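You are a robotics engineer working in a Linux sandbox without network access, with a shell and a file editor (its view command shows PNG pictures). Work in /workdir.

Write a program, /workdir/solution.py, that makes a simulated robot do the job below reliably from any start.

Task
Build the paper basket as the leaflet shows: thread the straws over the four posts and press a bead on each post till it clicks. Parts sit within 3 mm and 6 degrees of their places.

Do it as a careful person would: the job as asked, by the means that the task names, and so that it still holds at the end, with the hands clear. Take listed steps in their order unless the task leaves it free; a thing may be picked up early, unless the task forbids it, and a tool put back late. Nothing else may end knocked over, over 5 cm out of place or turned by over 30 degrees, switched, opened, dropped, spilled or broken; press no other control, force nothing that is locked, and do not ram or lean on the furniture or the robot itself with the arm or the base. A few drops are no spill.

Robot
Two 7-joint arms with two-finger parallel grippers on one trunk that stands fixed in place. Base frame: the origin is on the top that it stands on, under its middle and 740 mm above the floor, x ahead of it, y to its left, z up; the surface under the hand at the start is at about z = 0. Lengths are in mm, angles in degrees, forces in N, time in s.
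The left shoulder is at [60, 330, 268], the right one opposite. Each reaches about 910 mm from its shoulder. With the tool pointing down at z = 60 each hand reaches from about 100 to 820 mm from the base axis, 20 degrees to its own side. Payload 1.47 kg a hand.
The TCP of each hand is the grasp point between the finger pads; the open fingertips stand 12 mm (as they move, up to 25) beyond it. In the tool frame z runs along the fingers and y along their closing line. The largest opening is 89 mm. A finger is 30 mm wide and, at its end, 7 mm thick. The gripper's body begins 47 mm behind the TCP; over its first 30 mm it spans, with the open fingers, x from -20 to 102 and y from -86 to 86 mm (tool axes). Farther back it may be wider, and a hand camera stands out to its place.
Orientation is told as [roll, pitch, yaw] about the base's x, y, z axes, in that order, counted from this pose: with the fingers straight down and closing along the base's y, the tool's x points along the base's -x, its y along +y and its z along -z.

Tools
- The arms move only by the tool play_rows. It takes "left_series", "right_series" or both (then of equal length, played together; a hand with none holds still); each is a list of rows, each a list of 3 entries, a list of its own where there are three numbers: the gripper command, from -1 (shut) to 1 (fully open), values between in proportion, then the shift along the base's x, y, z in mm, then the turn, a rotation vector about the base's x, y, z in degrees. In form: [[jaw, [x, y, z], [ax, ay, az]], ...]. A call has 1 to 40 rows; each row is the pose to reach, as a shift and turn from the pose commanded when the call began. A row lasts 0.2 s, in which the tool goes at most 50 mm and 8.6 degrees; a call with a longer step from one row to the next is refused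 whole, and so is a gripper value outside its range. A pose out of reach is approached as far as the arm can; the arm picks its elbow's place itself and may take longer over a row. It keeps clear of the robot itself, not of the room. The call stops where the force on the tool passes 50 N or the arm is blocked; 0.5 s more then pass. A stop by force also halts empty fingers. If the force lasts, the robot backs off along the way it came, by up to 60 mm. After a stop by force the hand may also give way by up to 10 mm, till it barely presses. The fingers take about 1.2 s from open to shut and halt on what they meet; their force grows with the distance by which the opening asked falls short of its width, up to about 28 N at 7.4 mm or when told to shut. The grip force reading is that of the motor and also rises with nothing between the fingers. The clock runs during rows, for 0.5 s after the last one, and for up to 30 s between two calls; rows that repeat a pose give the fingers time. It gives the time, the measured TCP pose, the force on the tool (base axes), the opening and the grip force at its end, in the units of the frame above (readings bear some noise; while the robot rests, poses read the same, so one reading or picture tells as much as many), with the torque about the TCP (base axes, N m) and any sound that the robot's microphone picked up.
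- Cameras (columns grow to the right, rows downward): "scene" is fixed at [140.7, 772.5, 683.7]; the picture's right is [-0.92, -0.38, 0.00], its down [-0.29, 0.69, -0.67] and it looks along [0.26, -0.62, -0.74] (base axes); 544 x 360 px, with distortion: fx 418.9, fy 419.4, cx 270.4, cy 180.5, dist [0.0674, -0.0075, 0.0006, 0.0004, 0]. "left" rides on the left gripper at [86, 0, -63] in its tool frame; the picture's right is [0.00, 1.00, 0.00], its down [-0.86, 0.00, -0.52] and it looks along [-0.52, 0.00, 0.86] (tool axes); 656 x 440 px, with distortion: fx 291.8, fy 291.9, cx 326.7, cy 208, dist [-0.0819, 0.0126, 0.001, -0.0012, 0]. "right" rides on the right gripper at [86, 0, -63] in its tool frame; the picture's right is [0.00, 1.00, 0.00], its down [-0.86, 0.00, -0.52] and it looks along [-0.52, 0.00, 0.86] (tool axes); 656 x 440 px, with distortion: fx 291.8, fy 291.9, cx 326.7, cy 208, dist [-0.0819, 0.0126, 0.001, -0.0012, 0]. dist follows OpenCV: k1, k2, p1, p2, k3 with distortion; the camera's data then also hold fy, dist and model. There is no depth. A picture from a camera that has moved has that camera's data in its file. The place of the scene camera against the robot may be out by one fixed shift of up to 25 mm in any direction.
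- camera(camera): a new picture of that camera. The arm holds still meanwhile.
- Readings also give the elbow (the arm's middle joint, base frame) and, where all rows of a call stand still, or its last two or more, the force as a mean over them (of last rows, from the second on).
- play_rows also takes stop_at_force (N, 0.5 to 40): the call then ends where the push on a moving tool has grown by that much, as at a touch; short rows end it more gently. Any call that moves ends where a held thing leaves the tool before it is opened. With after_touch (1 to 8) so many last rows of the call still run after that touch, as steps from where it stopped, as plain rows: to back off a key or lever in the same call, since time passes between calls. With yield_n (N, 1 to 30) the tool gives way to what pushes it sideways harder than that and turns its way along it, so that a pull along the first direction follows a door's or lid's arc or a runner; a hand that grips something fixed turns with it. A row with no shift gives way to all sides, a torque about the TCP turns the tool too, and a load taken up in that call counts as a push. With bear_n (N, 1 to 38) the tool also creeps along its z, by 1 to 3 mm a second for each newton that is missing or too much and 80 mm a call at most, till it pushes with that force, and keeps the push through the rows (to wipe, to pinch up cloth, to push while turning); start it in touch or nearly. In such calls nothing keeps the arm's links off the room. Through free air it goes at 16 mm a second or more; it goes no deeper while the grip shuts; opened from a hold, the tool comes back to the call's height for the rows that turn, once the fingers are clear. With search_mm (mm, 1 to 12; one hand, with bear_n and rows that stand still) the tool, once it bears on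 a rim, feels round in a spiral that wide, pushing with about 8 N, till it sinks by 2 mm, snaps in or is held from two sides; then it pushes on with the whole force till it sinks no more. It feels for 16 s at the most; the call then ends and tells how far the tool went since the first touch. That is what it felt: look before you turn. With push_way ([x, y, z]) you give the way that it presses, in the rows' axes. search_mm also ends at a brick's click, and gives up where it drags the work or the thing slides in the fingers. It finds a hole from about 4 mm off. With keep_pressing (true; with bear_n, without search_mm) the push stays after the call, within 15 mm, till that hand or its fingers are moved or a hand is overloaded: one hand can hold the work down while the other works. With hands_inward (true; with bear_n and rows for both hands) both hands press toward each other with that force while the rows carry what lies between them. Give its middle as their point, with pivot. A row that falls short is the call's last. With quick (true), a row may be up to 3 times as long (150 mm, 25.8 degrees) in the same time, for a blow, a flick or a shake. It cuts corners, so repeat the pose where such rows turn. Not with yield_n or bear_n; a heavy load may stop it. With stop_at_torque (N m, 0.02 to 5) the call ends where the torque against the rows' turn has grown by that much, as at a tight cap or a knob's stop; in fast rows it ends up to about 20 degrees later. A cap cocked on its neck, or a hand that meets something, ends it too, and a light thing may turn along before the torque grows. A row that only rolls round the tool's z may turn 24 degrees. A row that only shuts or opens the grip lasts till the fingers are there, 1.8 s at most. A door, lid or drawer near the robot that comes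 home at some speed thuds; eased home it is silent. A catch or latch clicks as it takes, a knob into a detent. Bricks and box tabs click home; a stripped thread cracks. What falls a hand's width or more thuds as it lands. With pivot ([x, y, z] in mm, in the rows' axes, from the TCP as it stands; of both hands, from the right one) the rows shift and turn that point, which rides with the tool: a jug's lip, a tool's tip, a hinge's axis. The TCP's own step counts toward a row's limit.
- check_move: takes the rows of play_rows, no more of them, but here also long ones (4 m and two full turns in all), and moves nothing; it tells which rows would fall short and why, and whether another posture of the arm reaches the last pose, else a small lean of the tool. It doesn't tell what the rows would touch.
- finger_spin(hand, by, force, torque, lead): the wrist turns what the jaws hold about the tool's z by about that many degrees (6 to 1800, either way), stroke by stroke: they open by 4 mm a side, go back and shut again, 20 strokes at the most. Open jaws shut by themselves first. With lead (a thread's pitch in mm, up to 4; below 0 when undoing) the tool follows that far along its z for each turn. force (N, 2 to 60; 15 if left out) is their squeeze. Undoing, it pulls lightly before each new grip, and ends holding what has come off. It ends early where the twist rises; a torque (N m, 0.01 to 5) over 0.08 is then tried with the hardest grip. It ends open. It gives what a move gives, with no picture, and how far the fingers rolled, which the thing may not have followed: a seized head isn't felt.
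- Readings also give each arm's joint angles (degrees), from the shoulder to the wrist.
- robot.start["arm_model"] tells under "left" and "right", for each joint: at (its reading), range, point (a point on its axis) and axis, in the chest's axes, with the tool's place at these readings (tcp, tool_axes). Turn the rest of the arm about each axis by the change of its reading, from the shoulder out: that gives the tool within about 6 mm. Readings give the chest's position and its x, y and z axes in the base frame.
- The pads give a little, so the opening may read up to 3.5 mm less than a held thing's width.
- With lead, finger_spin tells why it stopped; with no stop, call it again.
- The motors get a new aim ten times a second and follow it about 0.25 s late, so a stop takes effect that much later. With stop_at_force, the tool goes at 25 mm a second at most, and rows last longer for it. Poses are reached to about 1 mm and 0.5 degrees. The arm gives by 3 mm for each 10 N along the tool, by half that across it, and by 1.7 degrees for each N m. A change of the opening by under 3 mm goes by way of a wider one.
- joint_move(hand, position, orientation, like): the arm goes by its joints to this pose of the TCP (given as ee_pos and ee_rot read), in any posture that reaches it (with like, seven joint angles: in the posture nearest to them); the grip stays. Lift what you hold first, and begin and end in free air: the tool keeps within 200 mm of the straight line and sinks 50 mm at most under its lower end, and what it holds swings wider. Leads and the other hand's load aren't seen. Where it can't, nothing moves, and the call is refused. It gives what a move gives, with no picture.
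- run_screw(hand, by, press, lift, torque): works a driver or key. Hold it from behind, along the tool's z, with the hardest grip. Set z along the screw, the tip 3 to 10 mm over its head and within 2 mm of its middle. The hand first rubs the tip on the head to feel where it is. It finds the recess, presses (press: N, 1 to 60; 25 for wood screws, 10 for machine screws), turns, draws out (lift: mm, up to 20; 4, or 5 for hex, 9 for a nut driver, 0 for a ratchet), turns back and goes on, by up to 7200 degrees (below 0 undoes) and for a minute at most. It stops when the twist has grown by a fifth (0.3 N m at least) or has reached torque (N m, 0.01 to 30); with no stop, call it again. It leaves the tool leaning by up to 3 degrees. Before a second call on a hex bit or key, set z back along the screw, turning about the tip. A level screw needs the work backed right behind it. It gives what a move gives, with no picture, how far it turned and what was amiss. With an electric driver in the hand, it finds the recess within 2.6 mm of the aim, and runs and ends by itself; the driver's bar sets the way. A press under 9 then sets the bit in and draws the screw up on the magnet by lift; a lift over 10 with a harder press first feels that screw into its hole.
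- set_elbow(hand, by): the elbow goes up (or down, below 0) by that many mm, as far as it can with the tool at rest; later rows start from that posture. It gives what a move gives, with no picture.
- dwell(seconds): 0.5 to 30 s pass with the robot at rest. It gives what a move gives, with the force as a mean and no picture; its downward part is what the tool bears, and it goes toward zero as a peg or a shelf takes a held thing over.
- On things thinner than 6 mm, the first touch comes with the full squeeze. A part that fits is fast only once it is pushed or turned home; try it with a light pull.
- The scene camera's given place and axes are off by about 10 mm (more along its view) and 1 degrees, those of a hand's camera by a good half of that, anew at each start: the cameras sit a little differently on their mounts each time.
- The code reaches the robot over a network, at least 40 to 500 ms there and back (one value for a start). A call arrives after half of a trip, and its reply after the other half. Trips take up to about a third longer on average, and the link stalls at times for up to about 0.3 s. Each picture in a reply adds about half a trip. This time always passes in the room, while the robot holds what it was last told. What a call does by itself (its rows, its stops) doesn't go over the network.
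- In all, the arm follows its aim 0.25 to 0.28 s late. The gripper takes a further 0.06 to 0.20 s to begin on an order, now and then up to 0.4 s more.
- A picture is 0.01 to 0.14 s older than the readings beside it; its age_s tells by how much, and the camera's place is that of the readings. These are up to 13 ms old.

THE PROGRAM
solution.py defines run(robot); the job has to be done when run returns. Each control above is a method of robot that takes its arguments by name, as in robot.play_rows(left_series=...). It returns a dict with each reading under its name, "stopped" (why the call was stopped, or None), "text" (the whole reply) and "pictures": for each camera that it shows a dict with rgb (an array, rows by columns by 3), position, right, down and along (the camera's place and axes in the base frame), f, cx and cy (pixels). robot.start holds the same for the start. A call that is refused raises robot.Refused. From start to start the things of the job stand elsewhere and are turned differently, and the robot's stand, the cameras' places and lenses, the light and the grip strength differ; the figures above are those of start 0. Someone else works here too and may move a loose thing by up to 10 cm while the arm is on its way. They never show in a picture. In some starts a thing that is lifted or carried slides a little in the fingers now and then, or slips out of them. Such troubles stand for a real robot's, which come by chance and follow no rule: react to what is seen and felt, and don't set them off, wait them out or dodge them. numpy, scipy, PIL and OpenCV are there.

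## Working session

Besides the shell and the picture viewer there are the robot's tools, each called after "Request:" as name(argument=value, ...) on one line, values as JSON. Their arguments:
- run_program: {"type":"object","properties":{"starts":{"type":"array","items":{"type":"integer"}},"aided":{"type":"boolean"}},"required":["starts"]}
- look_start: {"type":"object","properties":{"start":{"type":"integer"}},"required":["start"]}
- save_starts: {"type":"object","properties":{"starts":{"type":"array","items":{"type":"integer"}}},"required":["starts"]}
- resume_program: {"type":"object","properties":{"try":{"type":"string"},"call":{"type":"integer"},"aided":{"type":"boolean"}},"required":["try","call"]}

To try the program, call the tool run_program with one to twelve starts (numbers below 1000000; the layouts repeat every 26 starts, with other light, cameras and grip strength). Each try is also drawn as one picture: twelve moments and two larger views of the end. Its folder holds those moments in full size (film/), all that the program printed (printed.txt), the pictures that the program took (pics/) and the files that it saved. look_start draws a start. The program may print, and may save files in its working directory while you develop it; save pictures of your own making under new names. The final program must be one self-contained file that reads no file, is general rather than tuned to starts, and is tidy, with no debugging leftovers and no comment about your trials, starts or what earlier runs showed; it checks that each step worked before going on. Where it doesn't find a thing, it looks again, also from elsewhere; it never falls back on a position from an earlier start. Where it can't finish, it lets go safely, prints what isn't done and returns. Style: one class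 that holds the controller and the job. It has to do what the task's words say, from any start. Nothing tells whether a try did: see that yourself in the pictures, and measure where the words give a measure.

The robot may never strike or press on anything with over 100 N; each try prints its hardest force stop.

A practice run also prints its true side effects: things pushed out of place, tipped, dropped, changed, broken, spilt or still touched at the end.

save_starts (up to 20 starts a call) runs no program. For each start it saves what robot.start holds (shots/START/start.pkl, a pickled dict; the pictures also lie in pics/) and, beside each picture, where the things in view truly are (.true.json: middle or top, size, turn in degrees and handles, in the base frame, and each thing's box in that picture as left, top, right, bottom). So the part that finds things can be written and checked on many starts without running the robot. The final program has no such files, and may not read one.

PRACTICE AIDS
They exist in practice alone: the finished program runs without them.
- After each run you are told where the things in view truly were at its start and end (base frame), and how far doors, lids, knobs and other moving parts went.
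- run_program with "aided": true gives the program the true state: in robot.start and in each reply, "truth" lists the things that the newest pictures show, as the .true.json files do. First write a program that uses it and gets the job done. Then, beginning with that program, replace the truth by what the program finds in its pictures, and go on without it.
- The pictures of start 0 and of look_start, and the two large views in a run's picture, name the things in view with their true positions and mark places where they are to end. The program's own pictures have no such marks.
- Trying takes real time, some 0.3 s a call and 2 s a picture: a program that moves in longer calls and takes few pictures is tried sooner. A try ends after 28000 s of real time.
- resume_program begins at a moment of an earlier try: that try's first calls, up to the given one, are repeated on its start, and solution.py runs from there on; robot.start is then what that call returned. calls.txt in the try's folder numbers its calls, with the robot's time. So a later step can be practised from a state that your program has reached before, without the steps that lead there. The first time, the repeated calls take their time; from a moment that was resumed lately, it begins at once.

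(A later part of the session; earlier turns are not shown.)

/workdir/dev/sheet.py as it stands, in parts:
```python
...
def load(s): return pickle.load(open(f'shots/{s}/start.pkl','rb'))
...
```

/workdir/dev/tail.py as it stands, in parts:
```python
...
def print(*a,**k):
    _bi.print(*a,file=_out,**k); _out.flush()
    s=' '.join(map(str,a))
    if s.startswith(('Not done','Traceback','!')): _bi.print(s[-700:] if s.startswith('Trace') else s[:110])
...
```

```bash
cd /workdir; sed -n 420,900p main.py
```

```text
        self.reading = self.robot.play_rows(
            right_series=[[1, (shift * (i + 1) / count).tolist(), [0, 0, 0]] for i in range(count)])

    # ------------------------------------------------------------------ seeing

    def camera_pose(self, view, error=None):
        error = self.mount_error if error is None else error
        axes = view.axes @ self.mount_axes @ Rotation.from_rotvec(error[3:], degrees=True).as_matrix()
        return view.pose[:3] + view.axes @ (self.mount_place + error[:3]), axes

    def project(self, view, points, error=None):
        """Pixels of points; those that the lens cannot show land far outside the picture."""
        eye, axes = self.camera_pose(view, error)
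        seen = (points - eye) @ axes
        x, y = (np.clip(seen[..., i] / np.maximum(seen[..., 2], 1e-3), -2, 2) for i in (0, 1))
        lens = view.lens
        k1, k2, p1, p2, k3 = lens["dist"]
        r = x * x + y * y
        gain = 1 + r * (k1 + r * (k2 + r * k3))
        return np.stack([lens["cx"] + lens["f"] * (x * gain + 2 * p1 * x * y + p2 * (r + 2 * x * x)),
                         lens["cy"] + lens["fy"] * (y * gain + p1 * (r + 2 * y * y) + 2 * p2 * x * y)], axis=-1)

    @staticmethod
    def in_picture(view, pixels, margin=3):
        return ((pixels > margin) & (pixels < np.array(view.labels.shape[::-1]) - margin - 1)).all(axis=-1)

    def look(self):
        picture = self.robot.camera(camera="left")["pictures"]["left"]
        pose = self.measured()
        view = SimpleNamespace(lens=picture, pose=pose, axes=tool_axes(pose), labels=picture["rgb"][..., 0],
                               hand=hand_boxes(pose, self.reading["left_opening"])[2:])
        if self.held:
            view.hand.append(self.held_box(pose, 1.0))
        floor = np.dstack([self.cells[160:480:5, 120:680:5], np.zeros((64, 112))]).reshape(-1, 3)
        pixels = self.project(view, floor)
        pixels = pixels[self.in_picture(view, pixels) & ~hidden(floor, self.camera_pose(view)[0], view.hand)]
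        colours = picture["rgb"][tuple(pixels.astype(int).T[::-1])] if len(pixels) > 200 else picture["rgb"][::4, ::4]
        colours = colours.reshape(-1, 3).astype(np.float32)
        grey = colours[(np.ptp(colours, axis=1) < 0.25 * colours.max(axis=1)) & (colours.min(axis=1) > 45)]
        grey = grey[grey.sum(axis=1) >= np.percentile(grey.sum(axis=1), 30)] if len(grey) else colours
        view.image = picture["rgb"].astype(np.float32) / np.median(grey, axis=0)
        view.labels = colour_labels(view.image)
        return view

    def from_above(self, view, z, boxes=(), step=1):
        """The view's labels on the cells of the map, lifted to a height."""
        eye = self.camera_pose(view)[0]
        cells = self.cells[::step, ::step]
        points = np.dstack([cells, np.full(cells.shape[:2], z)])
        pixels = self.project(view, points)
        coarse = points[::2, ::2]
        covered = hidden(coarse.reshape(-1, 3), eye, view.hand + list(boxes), 2.5).reshape(coarse.shape[:2])
        good = self.in_picture(view, pixels) & ~np.kron(covered, np.ones((2, 2), bool))
        good &= np.linalg.norm(cells - eye[:2], axis=-1) < 1.45 * eye[2]
        return np.where(good, sample(view.labels, pixels, cv2.INTER_NEAREST), UNKNOWN).astype(np.uint8)

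    def chart(self, view):
        """Enter what the view shows of the table in the map."""
        seen = self.from_above(view, MAP_Z, self.placed_boxes() + self.post_boxes())
        self.map = np.where(seen == UNKNOWN, self.map, seen)
        return seen

    def loose_parts(self, kind, labels=None):
        """The boxes of the parts of one kind that lie on the table; failing whole ones, those that show with a gap."""
        mask = (self.map if labels is None else labels) == LABEL[kind]
        cells = np.column_stack([self.cells[mask], np.full(mask.sum(), PLATE_TOP / 2)])
        mask[mask] = box_distance(cells, self.plate_box()) > 2
        mask = cv2.morphologyEx(mask.astype(np.uint8), cv2.MORPH_OPEN, np.ones((3, 3), np.uint8))
        mask = cv2.morphologyEx(mask, cv2.MORPH_CLOSE, np.ones((7, 7), np.uint8))
        cells, parts_in = self.cells[mask > 0], beads_in if kind == "bead" else straws_in
        for bridge in (1, 17):
            groups = cv2.connectedComponents(cv2.dilate(mask, np.ones((bridge, bridge), np.uint8)))[1][mask > 0]
            patches = [cells[groups == group] for group in np.flatnonzero(np.bincount(groups) > 150)]
            parts = [part_box(kind, middle, yaw) for patch in patches for middle, yaw in parts_in(patch)
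                     if middle[0] > STAND_X]
            if parts:
                break
        return parts

    def find_edges(self, view, edge, window):
        """For each point of an outline: whether an edge is near, its pixel and the outline's normal."""
        points, tangents, normals, steps = edge.transpose(1, 0, 2)[:4]
        pixels = self.project(view, points)
        along = self.project(view, points + 0.1 * tangents) - pixels
        along /= np.linalg.norm(along, axis=1, keepdims=True) + 1e-12
        out = along[:, ::-1] * [-1, 1]
        out *= np.sign(np.sum((self.project(view, points + 0.1 * normals) - pixels) * out, axis=1))[:, None]
        offsets = np.arange(-window - 1, window + 1.01, 0.5)
        line = pixels[:, None] + offsets[:, None] * out[:, None]
        profile = sum(sample(view.image, line + d * along[:, None]) for d in (-0.7, 0, 0.7)) / 3
        drop = profile[:, :-2] - profile[:, 2:]
        strength = np.where(steps.any(axis=1)[:, None], np.einsum("nsc,nc->ns", drop, steps),
                            np.linalg.norm(drop, axis=2))
        strength = cv2.GaussianBlur(strength.astype(np.float32), (5, 1), 1.0)
        peak = strength[:, 1:-1].argmax(axis=1) + 1
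        before, top, after = (strength[np.arange(len(peak)), peak + d] for d in (-1, 0, 1))
        offset = offsets[peak + 1] + 0.25 * (before - after) / np.minimum(before - 2 * top + after, -1e-6)
        good = (top > 0.02) & (top >= before) & (top >= after) & self.in_picture(view, pixels)
        return good, pixels + offset[:, None] * out, out

    def fit(self, views, guess, outline_of, place, windows, prior, mount=False):
        """Fit the numbers that place an outline in the views.

        outline_of(view, numbers) gives the visible outline in the thing's own axes, place(view, numbers)
        these axes and their origin, and prior(numbers) further residuals.  With mount, the last six
        numbers are the camera mount's error.  Gives the numbers and how many points fit, of how many.
        """
        numbers, kept = np.array(guess, float), self.mount_error
        for window in windows:
            matches, total = [], 0
            if mount:
                self.mount_error = numbers[-6:]
            for view in views:
                own = outline_of(view, numbers)
                origin, axes = place(view, numbers)
                total += len(own)
                if len(own):
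                    edge = np.hstack([own[:, :3] @ axes.T, own[:, 3:]])
                    edge[:, 0] += origin
                    good, pixels, out = self.find_edges(view, edge, window)
                    slack = np.minimum(own[good, 4, :1], max(1, 8 / window))
                    matches.append((view, own[good, 0], pixels[good], out[good] / slack))
            self.mount_error = kept
            if sum(len(match[1]) for match in matches) < 8:
                return numbers, 0, max(total, 1)

            def misses(n):
                parts = []
                for view, points, pixels, out in matches:
                    origin, axes = place(view, n)
                    shown = self.project(view, origin + points @ axes.T, n[-6:] if mount else None)
                    parts.append(np.sum((shown - pixels) * out, axis=1))
                return np.concatenate(parts)

            scale = max(0.35, window / 8)
            numbers = least_squares(lambda n: np.concatenate([np.arcsinh(misses(n) / scale), prior(n)]), numbers,
                                    x_scale="jac", max_nfev=12, xtol=1e-5, ftol=1e-4).x
        return numbers, int(np.sum(np.abs(misses(numbers)) < 0.8)), total

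    # ------------------------------------------------------------------ the basket

    def on_base(self, point, base=None):
        x, y, yaw = self.base if base is None else base[:3]
        return np.array([x, y, 0]) + turn(yaw) @ point

    def plate_box(self):
        return self.on_base(UP * PLATE_TOP / 2), turn(self.base[2]), np.array([PLATE_HALF, PLATE_HALF, PLATE_TOP / 2])

    def post_boxes(self):
        half = np.array([POST_RADIUS, POST_RADIUS, POST_TOP / 2])
        return [(self.on_base(post + UP * half[2]), np.eye(3), half) for post in POSTS]

    def placed_boxes(self, base=None, steps=None):
        base = self.base if base is None else base
        return [(self.on_base(step.middle, base), turn(base[2] + step.yaw), step.half)
                for step in (self.placed if steps is None else steps)]

    def held_box(self, pose, margin=0.0):
        origin, axes = self.place_in_hand(SimpleNamespace(pose=pose, axes=tool_axes(pose)), self.held.place)
        return origin, axes, self.held.half + margin

    def shown(self, view, points, base, steps=None):
        """Which of the points, given in the base's axes, the view shows."""
        points = self.on_base(np.zeros(3), base) + points @ turn(base[2]).T
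        boxes = view.hand + self.placed_boxes(base, steps)
        return self.in_picture(view, self.project(view, points)) & ~hidden(points, self.camera_pose(view)[0], boxes)

    def base_outline(self, view, base):
        """What the view shows of the posts, the plate's edges and, with more slack, the uppermost parts."""
        eye = (self.camera_pose(view)[0] - self.on_base(np.zeros(3), base)) @ turn(base[2])
        heights = np.concatenate([np.arange(12, 52, 4), np.arange(52, 74.1)])[:, None]
        radii = np.interp(heights, [POST_TOP - 5.5, POST_TOP], [POST_RADIUS, 0.6])
        edges = []
        for i, post in enumerate(POSTS):
            out, along = heading(90 * i), heading(90 * i + 90)
            rim = out * (PLATE_HALF - 0.2) + np.linspace(-62, 62, 32)[:, None] * along
            face = view.lens["f"] * PLATE_TOP * ((eye - rim) @ out) / np.sum((eye - rim) ** 2, axis=1)
            blurred = (face > 0.8) & (face < 4)
            side = np.cross(UP, post - eye) / np.linalg.norm((post - eye)[:2])
            edges += [outline((rim[~blurred] + UP * (PLATE_TOP - 0.6), along, out, (-1, 0, 1))),
                      outline((rim[blurred] + UP * PLATE_TOP * 0.45, along, out, (-1, 0, 1)), slack=2),
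                      outline(*[(post + heights * UP + s * radii * side, UP, s * side, (1, 0, -1)) for s in (-1, 1)])]
        edges = [edge[self.shown(view, edge[:, 0], base)] for edge in [np.concatenate(edges)]]
        for step in self.placed[min(len(self.placed), 2 * len(LAYERS)) - 4:] if len(self.placed) > 4 else []:
            if step.kind == "bead":
                edge = outline(bead_edge(step.middle, eye, (0.5, 0.5, -1)), slack=2.5)
            else:
                edge = outline(*straw_edges(step.middle, step.yaw, eye), slack=2.5)
            higher = [other for other in self.placed if other.middle[2] > step.middle[2]]
            edges.append(edge[self.shown(view, edge[:, 0], base, higher)])
        return np.concatenate(edges)

    def place_base(self, view, base):
        return self.on_base(np.zeros(3), base), turn(base[2])

    def spot_base(self, view):
        """The base's rough pose, from the colours of the plate and of the uppermost straws."""
        patches = [(PLATE, 1, UP * PLATE_TOP, 0.0, (PLATE_HALF, PLATE_HALF))]
        patches += [(LABEL[step.kind], 3, step.middle, step.yaw, step.half[:2])
                    for step in self.placed if step.kind != "bead"][-4:]
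        scores = []
        for label, weight, middle, _, _ in patches:
            seen = self.from_above(view, middle[2], step=2)
            scores.append(weight * ((seen == label) - 1.5 * (seen == TABLE)).astype(np.float32))
        offsets = (np.stack(np.indices((101, 101)), axis=-1) - 50) * 2.0
        best = (500, None)
        for swing in range(-99, 100, 3) if self.placed else range(-45, 45, 3):
            yaw, match = swing + (-90.0 if self.base is None else self.base[2]), -4 * abs(swing)
            for score, (_, _, middle, own_yaw, half) in zip(scores, patches):
                inside = np.abs((offsets @ turn(yaw)[:2, :2] - middle[:2]) @ turn(own_yaw)[:2, :2]) < half
                match += cv2.filter2D(score, -1, inside.all(axis=-1).astype(np.float32), borderType=cv2.BORDER_CONSTANT)
            if match.max() > best[0]:
                i, j = np.unravel_index(match.argmax(), match.shape)
                best = (match.max(), np.array([*self.cells[2 * i, 2 * j], yaw]))
        return best[1]

    def locate_base(self, view, guess, share=0.7):
        """Measure the base in the view; tells whether this share of its outline shows within a few mm of the guess."""
        best = (share, None)
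        for windows in ((4, 2.5), (12, 6, 3, 2.5)):
            base, good, total = self.fit([view], guess, self.base_outline, self.place_base, windows,
                                         lambda b: (b - guess) / 5)
            if good > 25 and good / total > best[0]:
                best = (good / total, base)
            if best[0] > 0.85:
                break
        if best[1] is not None:
            self.base = best[1]
        return best[1] is not None

    def find_base(self):
        """Look for the base anew, from above and from several sides."""
        for yaw in (-90, -270, -180):
            radius, bearing = polar(self.base)
            self.travel(hand_pose((*(COLUMN + max(radius, 240) * heading(bearing)[:2]), 190), bearing + yaw, 15))
            view = self.look()
            guess = self.spot_base(view)
            if guess is not None and self.locate_base(view, guess):
                self.chart(view)
                return
        raise Trouble("the base was lost from sight")

    def calibrate(self):
        """Find the base and, from views all round it, the error of the camera's mount."""
        self.base = None
        for point in ((340, 260), (300, 420), (300, 100)):
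            self.travel(hand_pose((*point, 230), -90))
            views = [self.look()]
            self.base = self.spot_base(views[0])
            if self.base is not None:
                break
        else:
            return False
        radius, bearing = polar(self.base)
        middle = COLUMN + max(radius, 240) * heading(bearing)[:2]
        poses = [hand_pose((*middle, z), bearing + yaw, lean)
                 for z, yaw, lean in ((125, -280, 0), (190, -180, 15), (125, -80, 0))]
        for pose in poses + [hand_pose(point, -90) for point in SURVEY]:
            self.travel(pose)
            views.append(self.look())
        numbers = guess = np.concatenate([self.base, np.zeros(6)])
        for some, windows in ((views[:4], (26, 16, 8, 4)), (views, (8, 4, 2.5))):
            numbers, good, total = self.fit(some, numbers, self.base_outline, self.place_base, windows,
                                            lambda n: (n - guess) / [50, 50, 50, 8, 8, 8, 1, 1, 1], mount=True)
        if good < 0.75 * total:
            return False
        self.base, self.mount_error = numbers[:3], numbers[3:]
        for view in views:
            self.chart(view)
        return True

    def survey(self, yaw):
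        for point in SURVEY:
            self.travel(hand_pose(point, yaw))
            self.chart(self.look())

    # ------------------------------------------------------------------ picking up and laying down

    def obstacles(self, own):
        """Points on everything round a box that is to be gripped; foreign things count as tall."""
        near = np.linalg.norm(self.cells - own[0][:2], axis=-1) < 190
        points = []
        for mask, size, height in ((self.map > TABLE, 3, 11.0), (self.map == OTHER, 9, 45.0)):
            mask = cv2.morphologyEx((mask & near).astype(np.uint8), cv2.MORPH_OPEN, np.ones((size, size), np.uint8)) > 0
            mask[::2] = mask[:, ::2] = False
            low = np.column_stack([self.cells[mask], np.full(mask.sum(), 11.0)])
            apart = (box_distance(low, own) > 4) & (box_distance(low, self.plate_box()) > 4)
            points.append(low[apart] + UP * (height - 11))
        for middle, axes, half in [self.plate_box()] + self.post_boxes() + self.placed_boxes():
            grid = np.meshgrid(*[np.linspace(-h, h, int(h / 3) + 2) for h in half])
            points.append(middle + np.stack(grid, axis=-1).reshape(-1, 3) @ axes.T)
        return np.concatenate(points)

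    @staticmethod
    def room_for(way, part, obstacles):
        """How near the hand comes to the obstacles, and a part that is lifted along a slant."""
        room = min(box_distance(obstacles, box).min() for box in hand_boxes(way.pose, way.opening))
        tall = obstacles[obstacles[:, 2] > 15]
        for pose in np.linspace(*way_out(way.pose, way.slant), 5):
            carried = [(part[0] + (pose - way.pose)[:3], *part[1:])] * way.slant
            room = min(room, *[box_distance(tall, box).min() for box in hand_boxes(pose, way.opening) + carried])
        return room

    @staticmethod
    def grip_pose(part, yaw, lean, shift):
        """The hand's pose for a grip this far from a part's middle, toward where the hand leans."""
        middle, axes, half = part
        tip = middle + shift * np.cross(heading(yaw + 90), axes[:, 2])
        tip[2] = max(tip[2] - half[2], 0) + TIP_GAP
        if lean:
            tip -= FINGER_HALF_WIDTH * turn(yaw, lean)[:, 0]
        return hand_pose(tip + turn(yaw, lean) @ UP * FINGER_REACH, yaw, lean)

    def grip_yaws(self, kind, part):
        """The yaws at which a part can be gripped, each with its cost; a bead that is being turned over has its own."""
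        if kind != "bead":
            return [(box_yaw(part), 0), (box_yaw(part) + 180, 0)]
        if self.regrip_yaw is None:
            return [(self.base[2] + yaw, 0) for yaw in range(0, 360, 15)]
        return [(self.regrip_yaw + off, 1.5 * abs(wrap(off, 180)) + 15 * (abs(off) > 90))
                for off in range(-180, 180, 15)]

    def misses(self, pose):
        """How often a pose was tried in vain for the present step."""
        return sum(np.abs(pose - other).max() < 7 for other in self.missed)

    def grips(self, kind, part):
        """Ways to grip a part, the best first; the upright ones near its middle serve for mounting it."""
        obstacles = self.obstacles(part)
        leans = ((0, 0), (20, 0), (35, 1), (35, 0), (50, 1), (50, 0), (62, 1), (68, 1))
        shifts = (-6, 0, 3, 9) if kind == "bead" else (0, 25, -25, 50, -50, 60, -60)
        ways = []
        for (lean, slant), shift in product(leans, shifts):
            if ways and min(way.cost for way in ways) < 20:
                break
            if kind == "bead" and shift not in ((0, 3) if lean else (-6, 0, 9)):
                continue
            awkward = lean > 50 or abs(shift) > 50 or (kind == "bead" and lean * shift > 0)
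            for yaw, cost in self.grip_yaws(kind, part):
                pose = self.grip_pose(part, yaw, lean, shift)
                if not suits_arm(pose):
                    continue
                cost += (40 * (lean != 0 or abs(shift) > 10) + 12 * awkward + lean / 5 + abs(shift) / 20 - 3 * slant
                         + max(0, 235 - polar(wrist(pose))[0]) / 3 * (lean != 0) + 3 * max(0, 120 - polar(pose)[0])
                         + max(0, abs(twist(pose)) - 125) / 3 + abs(pose[3] - self.aim[3]) / 90
                         + 2 * max(0, -leaflet_gap(pose)) + 25 * self.misses(pose))
                for play in (13, 8):
                    way = SimpleNamespace(pose=pose, opening=2 * part[2][1] + play, shift=shift, slant=slant)
                    way.room = self.room_for(way, part, obstacles)
                    way.cost = cost + 8 * max(0, 3 - way.room) + 13 - play
                    ways.append(way)
                    if way.room > 3:
                        break
        return sorted(ways, key=lambda way: way.cost)

    def choose_grip(self, kind, part):
        joints = self.reading["left_joint angles"]
        ways = self.grips(kind, part)[:40]
        for reset in (abs(joints[2]) > 65 or joints[5] < 0, True):
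            if reset:
                self.reset_posture()
            for way in filter(self.in_reach, ways):
                return way
        self.missed.append(self.grip_pose(part, 0, 0, 0))
        raise Trouble(f"a {kind} part lies out of reach")

    def find(self, kind, goal):
        """The box of the part let go last, else of the handiest; the table is searched if the map has no good one."""
        def misses(part):
            return sum(box_distance(pose[:3], part) < 30 for pose in self.missed)

        def handiness(part):
            if self.left_at is not None:
                return -np.linalg.norm(part[0][:2] - self.left_at) - 100 * misses(part)
            return min(polar(part[0])[0], 260) - np.linalg.norm(part[0][:2] - goal[:2]) / 5 - 100 * misses(part)

        parts = self.loose_parts(kind)
        for yaw in (-90, -270, -180):
            if all(misses(part) > 2 for part in parts):
                self.survey(yaw)
                parts = self.loose_parts(kind)
        if not parts:
            raise Trouble(f"no {kind} part is to be seen")
        return max(parts, key=handiness)

    def approach(self, kind, part):
        """Come above a loose part and look at it from there; gives its box and the way to grip it."""
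        for attempt in range(4):
            way = self.choose_grip(kind, part)
            self.opening = way.opening
            self.travel(way_out(way.pose, way.slant)[1])
            view = self.look()
            if attempt == 0 and len(self.base_outline(view, self.base)) > 90 and not self.locate_base(view, self.base):
                self.find_base()
                continue
            expected = part[0]
            part = min(self.loose_parts(kind, self.chart(view)), default=None,
                       key=lambda seen: np.linalg.norm(seen[0] - expected))
            if part is None:
                self.missed.append(way.pose)
                break
            swing = 0 if kind == "bead" else wrap(box_yaw(part) - way.pose[3], 180)
            if np.linalg.norm(part[0] - expected) < 8 and abs(swing) < 8:
                way.pose = self.grip_pose(part, way.pose[3] + swing, way.pose[4], way.shift)
                return part, way
        raise Trouble(f"a {kind} part is not where it was")

    def take(self, kind, part, way):
        """Go down on a part, grip it and lift it."""
        middle, axes, half = part
        self.way = way
        near = way_out(way.pose, way.slant)[0]
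        self.play(self.path(self.aim, near, 15.0) + self.path(near, way.pose, 5.0), stop_at_force=4)
        width = self.grip(0.0) if np.linalg.norm((self.measured() - way.pose)[:3]) < 4 else 0.0
        if not -4.5 < width - 2 * half[1] < 3.5:
            self.missed.append(way.pose)
            self.let_go()
            if way.room < 1.5 and middle[2] < PLATE_TOP + 2 * half[2]:
                self.shove(kind, part)
            raise Trouble(f"the fingers missed a {kind} part")
        pose = self.measured()
        x, _, z = (middle - pose[:3]) @ tool_axes(pose)
        down = -axes[:, 2] @ tool_axes(way.pose)
        place = np.array([x, 0, z, np.degrees(np.arctan2(down[0], down[2])), 0])
        self.held = SimpleNamespace(kind=kind, place=place, half=half, width=width, felt=False, unsure=False)
        self.regrip_yaw = None
        self.map[box_distance(np.dstack([self.cells, np.full(MAP_SIZE, MAP_Z)]), part) < 5] = TABLE
        self.withdraw(way.slant)

    def fetch(self, kind, goal):
        """Come to hold a part of a kind upright at its middle."""
        for _ in range(4):
            self.take(kind, *self.approach(kind, self.find(kind, goal)))
            if self.way.pose[4] == 0 and abs(self.way.shift) < 10:
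                return
            self.lay_down()
        raise Trouble(f"no {kind} part could be gripped upright")

    def gripped_sideways(self):
        """Whether the fingers close along the held part's holes, as its width tells."""
        return self.held.width < self.held.half[1] + self.held.half[2] - 0.3

    def resting_pose(self, point, yaw, roll):
        """The hand's pose with the held part over a point, as level as can be, and all but on the table."""
        lean = np.clip(wrap(-self.held.place[3] - 25, 180) + 25, -20, 65)
        pose = hand_pose((*point, 0), yaw, lean, roll)
        part = self.held_box(pose)
        drop = min(lowest(part), *[lowest(box) - 1.5 for box in hand_boxes(pose, self.way.opening)])
        pose[:3] += [*(point - part[0][:2]), -drop]
        return pose

    def free_spots(self):
        """Ways to lay the held part down so that it can be gripped upright, the nearest first.

        A straw whose holes are not on top is set down on an edge, from which it rolls over.
        """
        bead, start = self.held.kind == "bead", self.aim
        room = cv2.distanceTransform((cv2.medianBlur(self.map, 5) == TABLE).astype(np.uint8), cv2.DIST_L2, 3)
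        room[(self.cells[..., 0] > LEAFLET_X - 15) | (self.cells[..., 1] < OTHER_KIT_Y + 15)] = 0
        along = np.linspace(-2, 2, 17)[:, None] * (0 if bead else 62)
        tipped = not bead and (self.gripped_sideways() or self.held.unsure) and abs(self.held.place[3]) < 20
        rolls = (40, -40) if tipped else (0,)
        spots = []
        for radius, bearing in product(UPRIGHT_RADIUS + np.arange(25, 140, 15), range(-80, 65, 5)):
            point = COLUMN + radius * heading(bearing)[:2]
            for yaw in start[3] + np.arange(-160, 181, 20):
                cells = np.clip(point + along * heading(yaw)[:2] - MAP_ORIGIN, 0, np.subtract(MAP_SIZE, 1)).astype(int)
                gaps = room[tuple(cells.T)]
                if gaps[4:-4].min() > 16:
                    gap = gaps.min() if self.held.unsure else gaps[4:-4].min()
                    cost = np.linalg.norm(point - start[:2]) + abs(wound(yaw, point) - start[3]) + 10 * max(0, 34 - gap)
                    spots.append((cost, point, yaw))
        for (_, point, yaw), roll in product(sorted(spots, key=lambda spot: spot[0])[:1500], rolls):
            way = SimpleNamespace(pose=self.resting_pose(point, yaw, roll), opening=self.way.opening, slant=0)
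            no_flip = twist(start) * twist(way.pose) > 0 or start[4] < 16
            if no_flip and suits_arm(way.pose) and leaflet_gap(way.pose) > 0:
                part = part_box(self.held.kind, point, yaw)
                again = SimpleNamespace(pose=self.grip_pose(part, yaw, 0, 0), opening=way.opening + 12, slant=0)
                obstacles = self.obstacles(part)
                if suits_arm(again.pose) and min(self.room_for(hand, part, obstacles) for hand in (way, again)) > 5:
                    yield way
```

```bash
cd /workdir; sed -n 900,1300p main.py
```

```text
                    yield way

    def lay_down(self):
        """Put the held part on a free spot of the table; one that has tipped over is set right on the way."""
        way = next(filter(self.in_reach, islice(self.free_spots(), 40)), None)
        if way is None:
            raise Trouble("there is no free spot on the table")
        level = max(SAFE_Z, self.aim[2], self.aim[2] + POST_TOP + 12 - lowest(self.held_box(self.aim)))
        if level > self.aim[2] + 5:
            self.move(at_height(self.aim, level))
        self.travel(at_height(way.pose, level))
        self.way, self.left_at = way, self.held_box(way.pose)[0][:2]
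        self.feel_down(way.pose[2] + 7, 3, 8.0)
        self.feel_down(way.pose[2] - 3, 3, 1.5)
        self.regrip_yaw = way.pose[3] + (90 if self.gripped_sideways() else 45 * self.held.unsure)
        self.let_go()
        self.chart(self.look())

    # ------------------------------------------------------------------ measuring in the fingers

    @staticmethod
    def place_in_hand(view, numbers):
        """Origin and axes of a part that has this place in the hand."""
        return view.pose[:3] + view.axes @ numbers[:3], view.axes @ turn(numbers[4], numbers[3]) @ TOOL_DOWN

    @staticmethod
    def straw_outline(view, numbers):
        """The rims of the holes (without the arc through which the near one shows the ground), and the sides."""
        top, dark = UP * (STRAW_HALF[2] - 0.1), (-0.8, -0.8, -0.8)
        ahead, aside = heading(0), heading(90)
        pieces = [circle(top + POST_OFFSET * ahead, HOLE_RADIUS, np.arange(0, 360, 20), dark),
                  circle(top - POST_OFFSET * ahead, HOLE_RADIUS, np.arange(-120, 121, 10), dark)]
        line = np.linspace(-61, -24, 10)[:, None] * ahead + 1.5 * UP
        pieces += [(line + s * STRAW_HALF[1] * aside, ahead, s * aside, (0, 0, 0)) for s in (-1, 1)]
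        return outline(*pieces)

    def spot_holes(self, view):
        """Pixels of the held straw's far and near hole: the darkest round spots along its top."""
        along = np.arange(-105.0, 85.0, 0.5)
        line = UP * (self.held.place[2] - STRAW_HALF[2]) + along[:, None] * heading(0)
        spots = np.concatenate([circle(0, radius, np.arange(0, 360, 30))[0] for radius in (1.5, 3.9)])
        pixels = self.project(view, view.pose[:3] + (line[:, None] + spots) @ view.axes.T)
        shade = sample(view.image.sum(axis=2), pixels) + 0.03
        score = np.log(np.percentile(shade[:, 12:], 15, axis=1) / np.percentile(shade[:, :12], 70, axis=1))
        score *= (sample(view.labels, pixels[:, 12:], cv2.INTER_NEAREST) == LABEL[self.held.kind]).mean(axis=1)
        score = np.convolve(score, np.ones(3) / 3, "same")
        return [pixels[np.where(side, score, -9).argmax()].mean(axis=0) for side in (along < -18, along > 18)]

    def measure_straw(self, view):
        """The held straw's place in the hand, or None; its depth is taken as gripped unless it shows to have slid."""
        guess = self.held.place
        spotted = self.spot_holes(view)
        holes = UP * STRAW_HALF[2] + np.outer([POST_OFFSET, -POST_OFFSET], heading(0))

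        def misses(n):
            origin, axes = self.place_in_hand(view, n)
            off = self.project(view, origin + holes @ axes.T) - spotted
            return [*off.ravel(), *(n - guess) / [50, 0.2, 0.2, 20, 0.2]]

        numbers = least_squares(misses, guess).x
        for slide in (0.02, 0.5):
            numbers, good, total = self.fit([view], numbers, self.straw_outline, self.place_in_hand, (4, 2.5, 2),
                                            lambda n: (n - guess) / [20, 1, slide, 10, 1])
            if abs(numbers[3]) < 1 or self.held.felt:
                break
        return numbers if good > 0.55 * total else None

    def bead_outline(self, view, numbers):
        """The two arcs of a held bead's silhouette that stand against the table, which is much the bluer."""
        origin, axes = self.place_in_hand(view, numbers)
        edge = outline(bead_edge(np.zeros(3), (self.camera_pose(view)[0] - origin) @ axes, (0, 0, -1)), slack=2.5)
        return edge[np.abs(edge[:, 0, 1]) < 6]

    def hole_contrast(self, view, numbers):
        """How much darker than its surround the place of the held bead's upper hole shows."""
        origin, axes = self.place_in_hand(view, numbers)
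        spots = np.array([circle(UP * z, radius, np.arange(0, 360, 20))[0]
                          for radius, z in ((1.0, 6.6), (5.3, BEAD_HALF[2]))])
        hole, ring = sample(view.image.sum(axis=2), self.project(view, origin + spots @ axes.T)) + 0.03
        return np.log(np.percentile(ring, 20) / np.median(hole))

    def measure_bead(self, view):
        """The held bead's place in the hand, or None; its depth is taken as gripped or felt."""
        guess = self.held.place
        numbers, good, total = self.fit([view], guess, self.bead_outline, self.place_in_hand, (24, 12, 5, 3),
                                        lambda n: (n - guess) / [20, 2, 0.01, 0.01, 0.01])
        tilted = [numbers + [0, 0, 0, pitch, 0] for pitch in (0, -45, -90)]
        contrasts = [self.hole_contrast(view, place) for place in tilted]
        return tilted[np.argmax(contrasts)] if good > 0.6 * total and max(contrasts) > -0.2 else None

    # ------------------------------------------------------------------ mounting

    @staticmethod
    def hand_for(place, yaw, numbers):
        """The hand's pose that brings the held part, level, to a place."""
        pose = hand_pose(place, yaw + numbers[4], -numbers[3])
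        pose[:3] -= tool_axes(pose) @ numbers[:3]
        return pose

    def hover(self, step):
        """The hand's pose for measuring a part together with its posts, and its yaw against the base.

        A bead is held just outside the basket, where the camera sees it against the bare table.
        """
        if step.kind == "bead":
            own_yaw = 180.0 * (step.middle[0] < 0)
            point = self.on_base(step.middle * [1.6, 0.4, 0])
        else:
            point = self.on_base(step.middle * 0.74)
            own_yaw = min(step.yaw, step.yaw + 180, key=lambda own: self.strain(point, self.base[2] + own))
        return hand_pose((*point[:2], SAFE_Z), self.base[2] + own_yaw), own_yaw

    def strain(self, point, yaw):
        yaw = wound(yaw, point)
        return max(abs(yaw - polar(point)[1] + 180), 115) + abs(yaw - self.aim[3]) / 20

    def press(self, step, z):
        """Press a part home, where the hand is at about z; a bead is pressed ever harder till it clicks."""
        if step.kind != "bead":
            return not self.feel_down(z - 4, 5) and abs(self.measured()[2] - z) < 3.5
        for force in (3, 6, 10, 14):
            self.feel_down(z - 2.5 - 0.3 * force, force, 1.5)
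            if self.clicked or not -5 < self.measured()[2] - z < 4:
                break
        return self.clicked

    def mount(self, step):
        """Bring the held part down over its posts; tells whether it came to its place."""
        share = 0.7
        for nudge in (0, 0, 1.3, -1.3):
            pose, own_yaw = self.hover(step)
            self.travel(pose)
            view = self.look()
            if not self.locate_base(view, self.base, share):
                self.find_base()
                share = 0.5
                if polar(self.base)[0] < UPRIGHT_RADIUS + POST_OFFSET:
                    raise Trouble("the base stands too near the arm")
                continue
            numbers = self.measure_bead(view) if step.kind == "bead" else self.measure_straw(view)
            if numbers is None:
                self.held.unsure = True
                break
            if abs(numbers[3]) > 12 or abs(numbers[0]) > 22:
                self.held.place = numbers
                break
            seat = self.hand_for(self.on_base(step.middle), self.base[2] + own_yaw, numbers + [nudge, 0, 0, 0, 0])
            tips = seat[2] + POST_TOP - step.middle[2] + step.half[2]
            self.move(at_height(seat, max(SAFE_Z, tips + 10)), 20.0)
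            if step.kind == "bead":
                clicked = self.press(step, seat[2])
                if clicked or ((self.reading["stopped"] or self.pressing()) and self.measured()[2] < tips - 9):
                    return True
            elif self.feel_down(tips - 14, 3, 2.0) and self.press(step, seat[2]):
                return True
            lower = self.measured()[2] - tips + 0.5
            if abs(lower) < 9:
                self.held.place[:3] = numbers[:3] + UP * lower * (abs(lower) > 1.2)
                self.held.felt = True
        self.move(at_height(self.aim, HIGH_Z))
        return False

    def colour_share(self, view, step):
        """How much of the top of a part's place shows the part's colour; of a straw, the worse half counts."""
        if step.kind == "bead":
            patches = [circle(0, 5.0, np.arange(0, 360, 20))[0]]
        else:
            patches = [np.array([(end * along, across, 0) for along in range(12, 45, 4) for across in (-2.5, 2.5)])
                       for end in (-1, 1)]
        shares = []
        for patch in patches:
            points = step.middle + UP * step.half[2] + patch @ turn(step.yaw).T
            points = points[self.shown(view, points, self.base, [])]
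            pixels = self.project(view, self.on_base(np.zeros(3)) + points @ turn(self.base[2]).T)
            if len(points) > 5:
                shares.append(np.mean(sample(view.labels, pixels[None], cv2.INTER_NEAREST) == LABEL[step.kind]))
        return min(shares, default=0.0)

    def confirm(self, step):
        """Whether a part that was just let go shows in its place, and a bead has clicked."""
        view = self.look()
        self.placed.append(step)
        located = self.locate_base(view, self.base)
        self.placed.pop()
        return located and self.colour_share(view, step) > 0.4 and (step.kind != "bead" or self.clicked)

    # ------------------------------------------------------------------ putting things right

    def draw_base_out(self):
        """If the base stands too near the arm's column, draw it outward by its farthest post."""
        radius, bearing = polar(self.base)
        lack = UPRIGHT_RADIUS + POST_OFFSET - radius
        if lack <= 0:
            return
        post = max((self.on_base(post) for post in POSTS), key=lambda place: polar(place)[0])
        self.way = SimpleNamespace(opening=32.0, slant=0)
        self.opening = self.way.opening
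        self.travel(hand_pose((*post[:2], SAFE_Z), bearing - 180))
        if self.feel_down(POST_TOP - 11 + FINGER_REACH, 4):
            self.grip(0.0)
            self.move(self.aim + [*(lack + 15) * heading(bearing), 0, 0, 0], 5.0, stop_at_force=10)
        self.let_go()
        self.find_base()

    def look_round(self):
        views = []
        for yaw in polar(self.base)[1] - np.arange(40, 321, 70):
            self.travel(hand_pose((*(self.base[:2] - 15 * heading(yaw)[:2]), HIGH_Z), yaw))
            views.append(self.look())
            self.chart(views[-1])
        return views

    def spot_stray(self, kind, views):
        """The box of a part on or against the basket, or None: the space that all views show in its colour."""
        grid = np.moveaxis(np.mgrid[-150:151:3, -150:151:3, -15:136:3], 0, -1) + self.on_base(np.zeros(3))
        pixels = [self.project(view, grid.reshape(len(grid), -1, 3)) for view in views]
        inside = [self.in_picture(view, at).reshape(grid.shape[:3]) for view, at in zip(views, pixels)]
        coloured = [(sample(view.labels, at, cv2.INTER_NEAREST) == LABEL[kind]).reshape(grid.shape[:3])
                    for view, at in zip(views, pixels)]
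        solid = np.sum(coloured, axis=0) >= 2
        points, score = grid[solid], 0
        alike = self.placed_boxes(steps=[step for step in self.placed if step.kind == kind])
        for view, in_view, shows in zip(views, inside, coloured):
            eye = self.camera_pose(view)[0]
            plain = in_view[solid] & ~hidden(points, eye, view.hand + self.placed_boxes() + self.post_boxes())
            telling = ~hidden(2 * points - eye, eye, alike, 2.5)
            score = score + plain * np.where(shows[solid], telling, -2)
        solid[solid] = score >= 2
        groups, count = ndimage.label(ndimage.binary_dilation(solid, iterations=2))
        half = BEAD_HALF if kind == "bead" else STRAW_HALF
        plate = self.plate_box()
        for points in sorted((grid[solid & (groups == group + 1)] for group in range(count)), key=len, reverse=True):
            if 27 * len(points) < 2 * half.prod() or box_distance(points * [1, 1, 0], plate).min() > 3:
                continue
            middle = points.mean(axis=0)
            rest = half[2] + PLATE_TOP * (box_distance(middle * [1, 1, 0], plate) <= 0)
            if middle[2] < rest:
                points = points[np.argsort(np.abs(points[:, 2] - rest))[:len(points) // 3]]
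                middle = np.array([*points.mean(axis=0)[:2], rest])
            if kind == "bead":
                return middle, np.eye(3), half
            axis = np.linalg.eigh(np.cov(points.T))[1][:, 2]
            middle += axis * np.mean(np.percentile((points - middle) @ axis, [1, 99]))
            return middle, turn(np.degrees(np.arctan2(axis[1], axis[0])), -np.degrees(np.arcsin(axis[2]))), half
        return None

    def on_posts(self, part, step):
        """Whether a part hangs on the posts of a step."""
        middle, axes, _ = self.placed_boxes(steps=[step])[0]
        offset = np.abs((part[0] - middle) @ axes)
        if step.kind == "bead":
            return np.hypot(*offset[:2]) < 7 and offset[2] < 20
        along = part[1][:, 0]
        return offset[0] < 12 and offset[1] + POST_OFFSET * abs(along @ axes[:, 1]) < 5 and abs(along[2]) < 0.2

    def tamp(self, step):
        """Press a part that hangs on its posts home with the shut fingers; tells whether it is home."""
        top = self.on_base(step.middle + UP * (step.half[2] + FINGER_REACH))
        self.opening = 0.0
        self.travel(hand_pose((*top[:2], HIGH_Z), self.hover(step)[0][3]))
        self.move(at_height(self.aim, SAFE_Z))
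        home = self.press(step, top[2])
        self.withdraw()
        self.opening = self.way.opening
        return home

    def pushes(self, kind, part):
        """Ways to push a part with the shut fingers: the hand's first pose, its shift and a cost.

        A straw is pushed lengthwise, so that one end comes free; a bead in a corner is drawn along under the tips.
        """
        middle, _, half = part
        if kind == "bead":
            yaws = self.base[2] + np.arange(0, 360, 45)
            for yaw, lag, aside, flip in product(yaws, (28, 0, -8), (0, -8, 8), (0, 180)):
                start = middle + turn(yaw) @ [-lag, aside, FINGER_REACH]
                yield hand_pose(start, yaw + flip), 25 * heading(yaw), (abs(aside) - lag) / 4
        else:
            for yaw, side, quarter in product(box_yaw(part) + np.array([0, 180]), (-1, 1), range(0, 360, 90)):
                lag, aside = (12, 13) if quarter % 180 else (20, 6)
                start = middle + turn(yaw) @ [-half[0] - lag, side * aside, FINGER_REACH]
                shift = 65 * heading(yaw)
                yield hand_pose(start, yaw + quarter), shift, np.linalg.norm(middle + shift - HOME) / 5

    def shove(self, kind, part):
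        """Push a part that the fingers cannot get round into the open."""
        middle, _, half = part
        obstacles = self.obstacles(part)
        obstacles = obstacles[obstacles[:, 2] > middle[2]]

        def room(boxes, shift):
            return min(box_distance(obstacles - shift, box).min() for box in boxes)

        choices = []
        for pose, shift, cost in self.pushes(kind, part):
            for_hand = min(room(hand_boxes(pose, 0), share * shift) for share in (0, 0.3, 0.6, 1))
            for_part = min(20, room([part], shift)) + min(0, room([part], shift / 3))
            if suits_arm(pose):
                cost += 25 * self.misses(pose) - 10 * min(2, for_hand) - for_part - 2 * min(0, leaflet_gap(pose))
                choices.append((cost, pose, shift))
        if not choices:
            return
        _, pose, shift = min(choices, key=lambda choice: choice[0])
        self.missed.append(pose)
        self.opening = 0.0
        self.travel(at_height(pose, SAFE_Z))
        if self.feel_down(pose[2] + 2 * half[2], 3, 8.0) and not self.feel_down(pose[2], 2, 1.5):
            self.move(at_height(self.aim, self.aim[2] - 1))
        if self.aim[2] < pose[2] + 2 * half[2]:
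            self.move(self.aim + [*shift, 0, 0, 0], 3.0, stop_at_force=8)
        self.withdraw()
        self.opening = self.way.opening

    def put_right(self, step):
        """Look the basket and the table over and clear a stray part away; tells whether the step's part is home.

        A bead that does not click is upside down; it is taken off and laid down twice with a leaning hand.
        """
        self.move(at_height(self.aim, max(self.aim[2], HIGH_Z)))
        self.find_base()
        self.draw_base_out()
        part = self.spot_stray(step.kind, self.look_round())
        if part is not None:
            hangs = self.on_posts(part, step)
            if hangs and self.tamp(step):
                return True
            upside_down = hangs and step.kind == "bead"
            if upside_down:
                part = self.placed_boxes(steps=[step])[0]
            way = self.choose_grip(step.kind, part)
            self.opening = way.opening
            self.travel(at_height(way_out(way.pose, way.slant)[1], HIGH_Z))
            self.take(step.kind, part, way)
            if upside_down:
                self.held.place[3] = -90
            self.lay_down()
        self.survey(-90)
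        return False

    # ------------------------------------------------------------------ the job

    def add(self, step):
        """Put one part in its place, trying anew after every mishap."""
        self.clicked, self.left_at, self.regrip_yaw, self.missed = False, None, None, []
        mishap = None
        for _ in range(25):
            try:
                if self.held:
                    self.lay_down()
                if mishap and self.put_right(step):
                    return
                mishap = None
                self.fetch(step.kind, self.hover(step)[0])
                if not self.mount(step):
                    print(f"Part {len(self.placed) + 1}: the {step.kind} part has to be gripped anew.")
                    continue
                self.let_go()
                if self.confirm(step):
                    return
                raise Trouble(f"a {step.kind} part does not show in its place")
            except (Trouble, self.robot.Refused) as trouble:
                print(f"Part {len(self.placed) + 1}: {trouble}.")
                mishap = trouble
        raise Trouble(mishap or f"a {step.kind} part does not go over its posts")

    def clear_away(self):
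        """End with the hand empty and away from the basket."""
        for _ in range(2):
            try:
                if self.held:
                    self.lay_down()
                self.travel(hand_pose(HOME, -90))
                return
            except (Trouble, self.robot.Refused):
                if self.held:
                    self.held = None
                    self.feel_down(FINGER_REACH + TIP_GAP, 3)
                    self.let_go()

    def build(self):
        steps = leaflet_steps()
        try:
            self.park_right_arm()
            self.opening = self.way.opening
            if not any(self.calibrate() for _ in range(3)):
                raise Trouble("the base was not found")
            self.draw_base_out()
            for step in steps:
                self.add(step)
                self.placed.append(step)
        except (Trouble, self.robot.Refused) as trouble:
            missing = ", ".join(step.kind for step in steps[len(self.placed):])
            print(f"Not done: {trouble}. Still to be mounted: {missing}.")
        self.clear_away()


def run(robot):
    BasketBuilder(robot).build()
```

```bash
cd /workdir; python3 - <<'E'
import json,glob
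for s in (11,10,12,6):
    for c in ("scene","left","right"):
        t=json.load(open(f"shots/{s}/pics/000_{c}.true.json"))
        t=t if isinstance(t,list) else t.get("things",t)
        for x in t:
            if "leaflet" in json.dumps(x): print(s,c,json.dumps(x)[:220])
E
cp main.py dev/main_v10.py; cp main.py solution.py; python3 -c "import ast;ast.parse(open('solution.py').read())"; md5sum solution.py
```

```text
12 scene {"name": "leaflet", "centre": [574.0, 221.0, 133.0], "size": [420.0, 193.0, 265.0], "yaw": -88.0, "tilt": 0, "foot_top_z": [0.0, 265.0], "box": [223, -3, 455, 198]}
12 left {"name": "leaflet", "centre": [574.0, 221.0, 133.0], "size": [420.0, 193.0, 265.0], "yaw": -88.0, "tilt": 0, "foot_top_z": [0.0, 265.0], "box": [-24, 318, 202, 456]}
12 right {"name": "leaflet", "centre": [574.0, 221.0, 133.0], "size": [420.0, 193.0, 265.0], "yaw": -88.0, "tilt": 0, "foot_top_z": [0.0, 265.0], "box": [282, 138, 675, 459]}
9d1289c86065eeca6ac8321085c43064  solution.py
```

```bash
cd /workdir; python3 - <<'E'
import json,glob
for s in range(26):
    for c in ("scene",):
        t=json.load(open(f"shots/{s}/pics/000_{c}.true.json"))
        t=t if isinstance(t,list) else t.get("things",t)
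        print(s,[ (x.get("centre"),x.get("yaw")) for x in t if "leaflet" in x.get("name","")])
E
grep -l "leaflet" runs/*start11/log.txt runs/*start37/log.txt runs/*start63/log.txt 2>/dev/null; ls runs | grep -E "start(11|37|63|89)$"
```

```text
0 [([565.0, 289.0, 133.0], -100.0)]
1 []
2 []
3 []
4 []
5 [([617.0, 171.0, 133.0], -94.0)]
6 []
7 []
8 []
9 [([583.0, 175.0, 133.0], -81.0)]
10 []
11 []
12 [([574.0, 221.0, 133.0], -88.0)]
13 [([587.0, 183.0, 133.0], -89.0)]
14 []
15 []
16 []
17 [([585.0, 254.0, 133.0], -98.0)]
18 []
19 []
20 [([560.0, 194.0, 133.0], -93.0)]
21 []
22 []
23 [([605.0, 232.0, 133.0], -97.0)]
24 []
25 [([569.0, 173.0, 133.0], -81.0)]
runs/039_start11/log.txt
011_start11
019_start37
029_start63
035_start11
036_start89
039_start11
```

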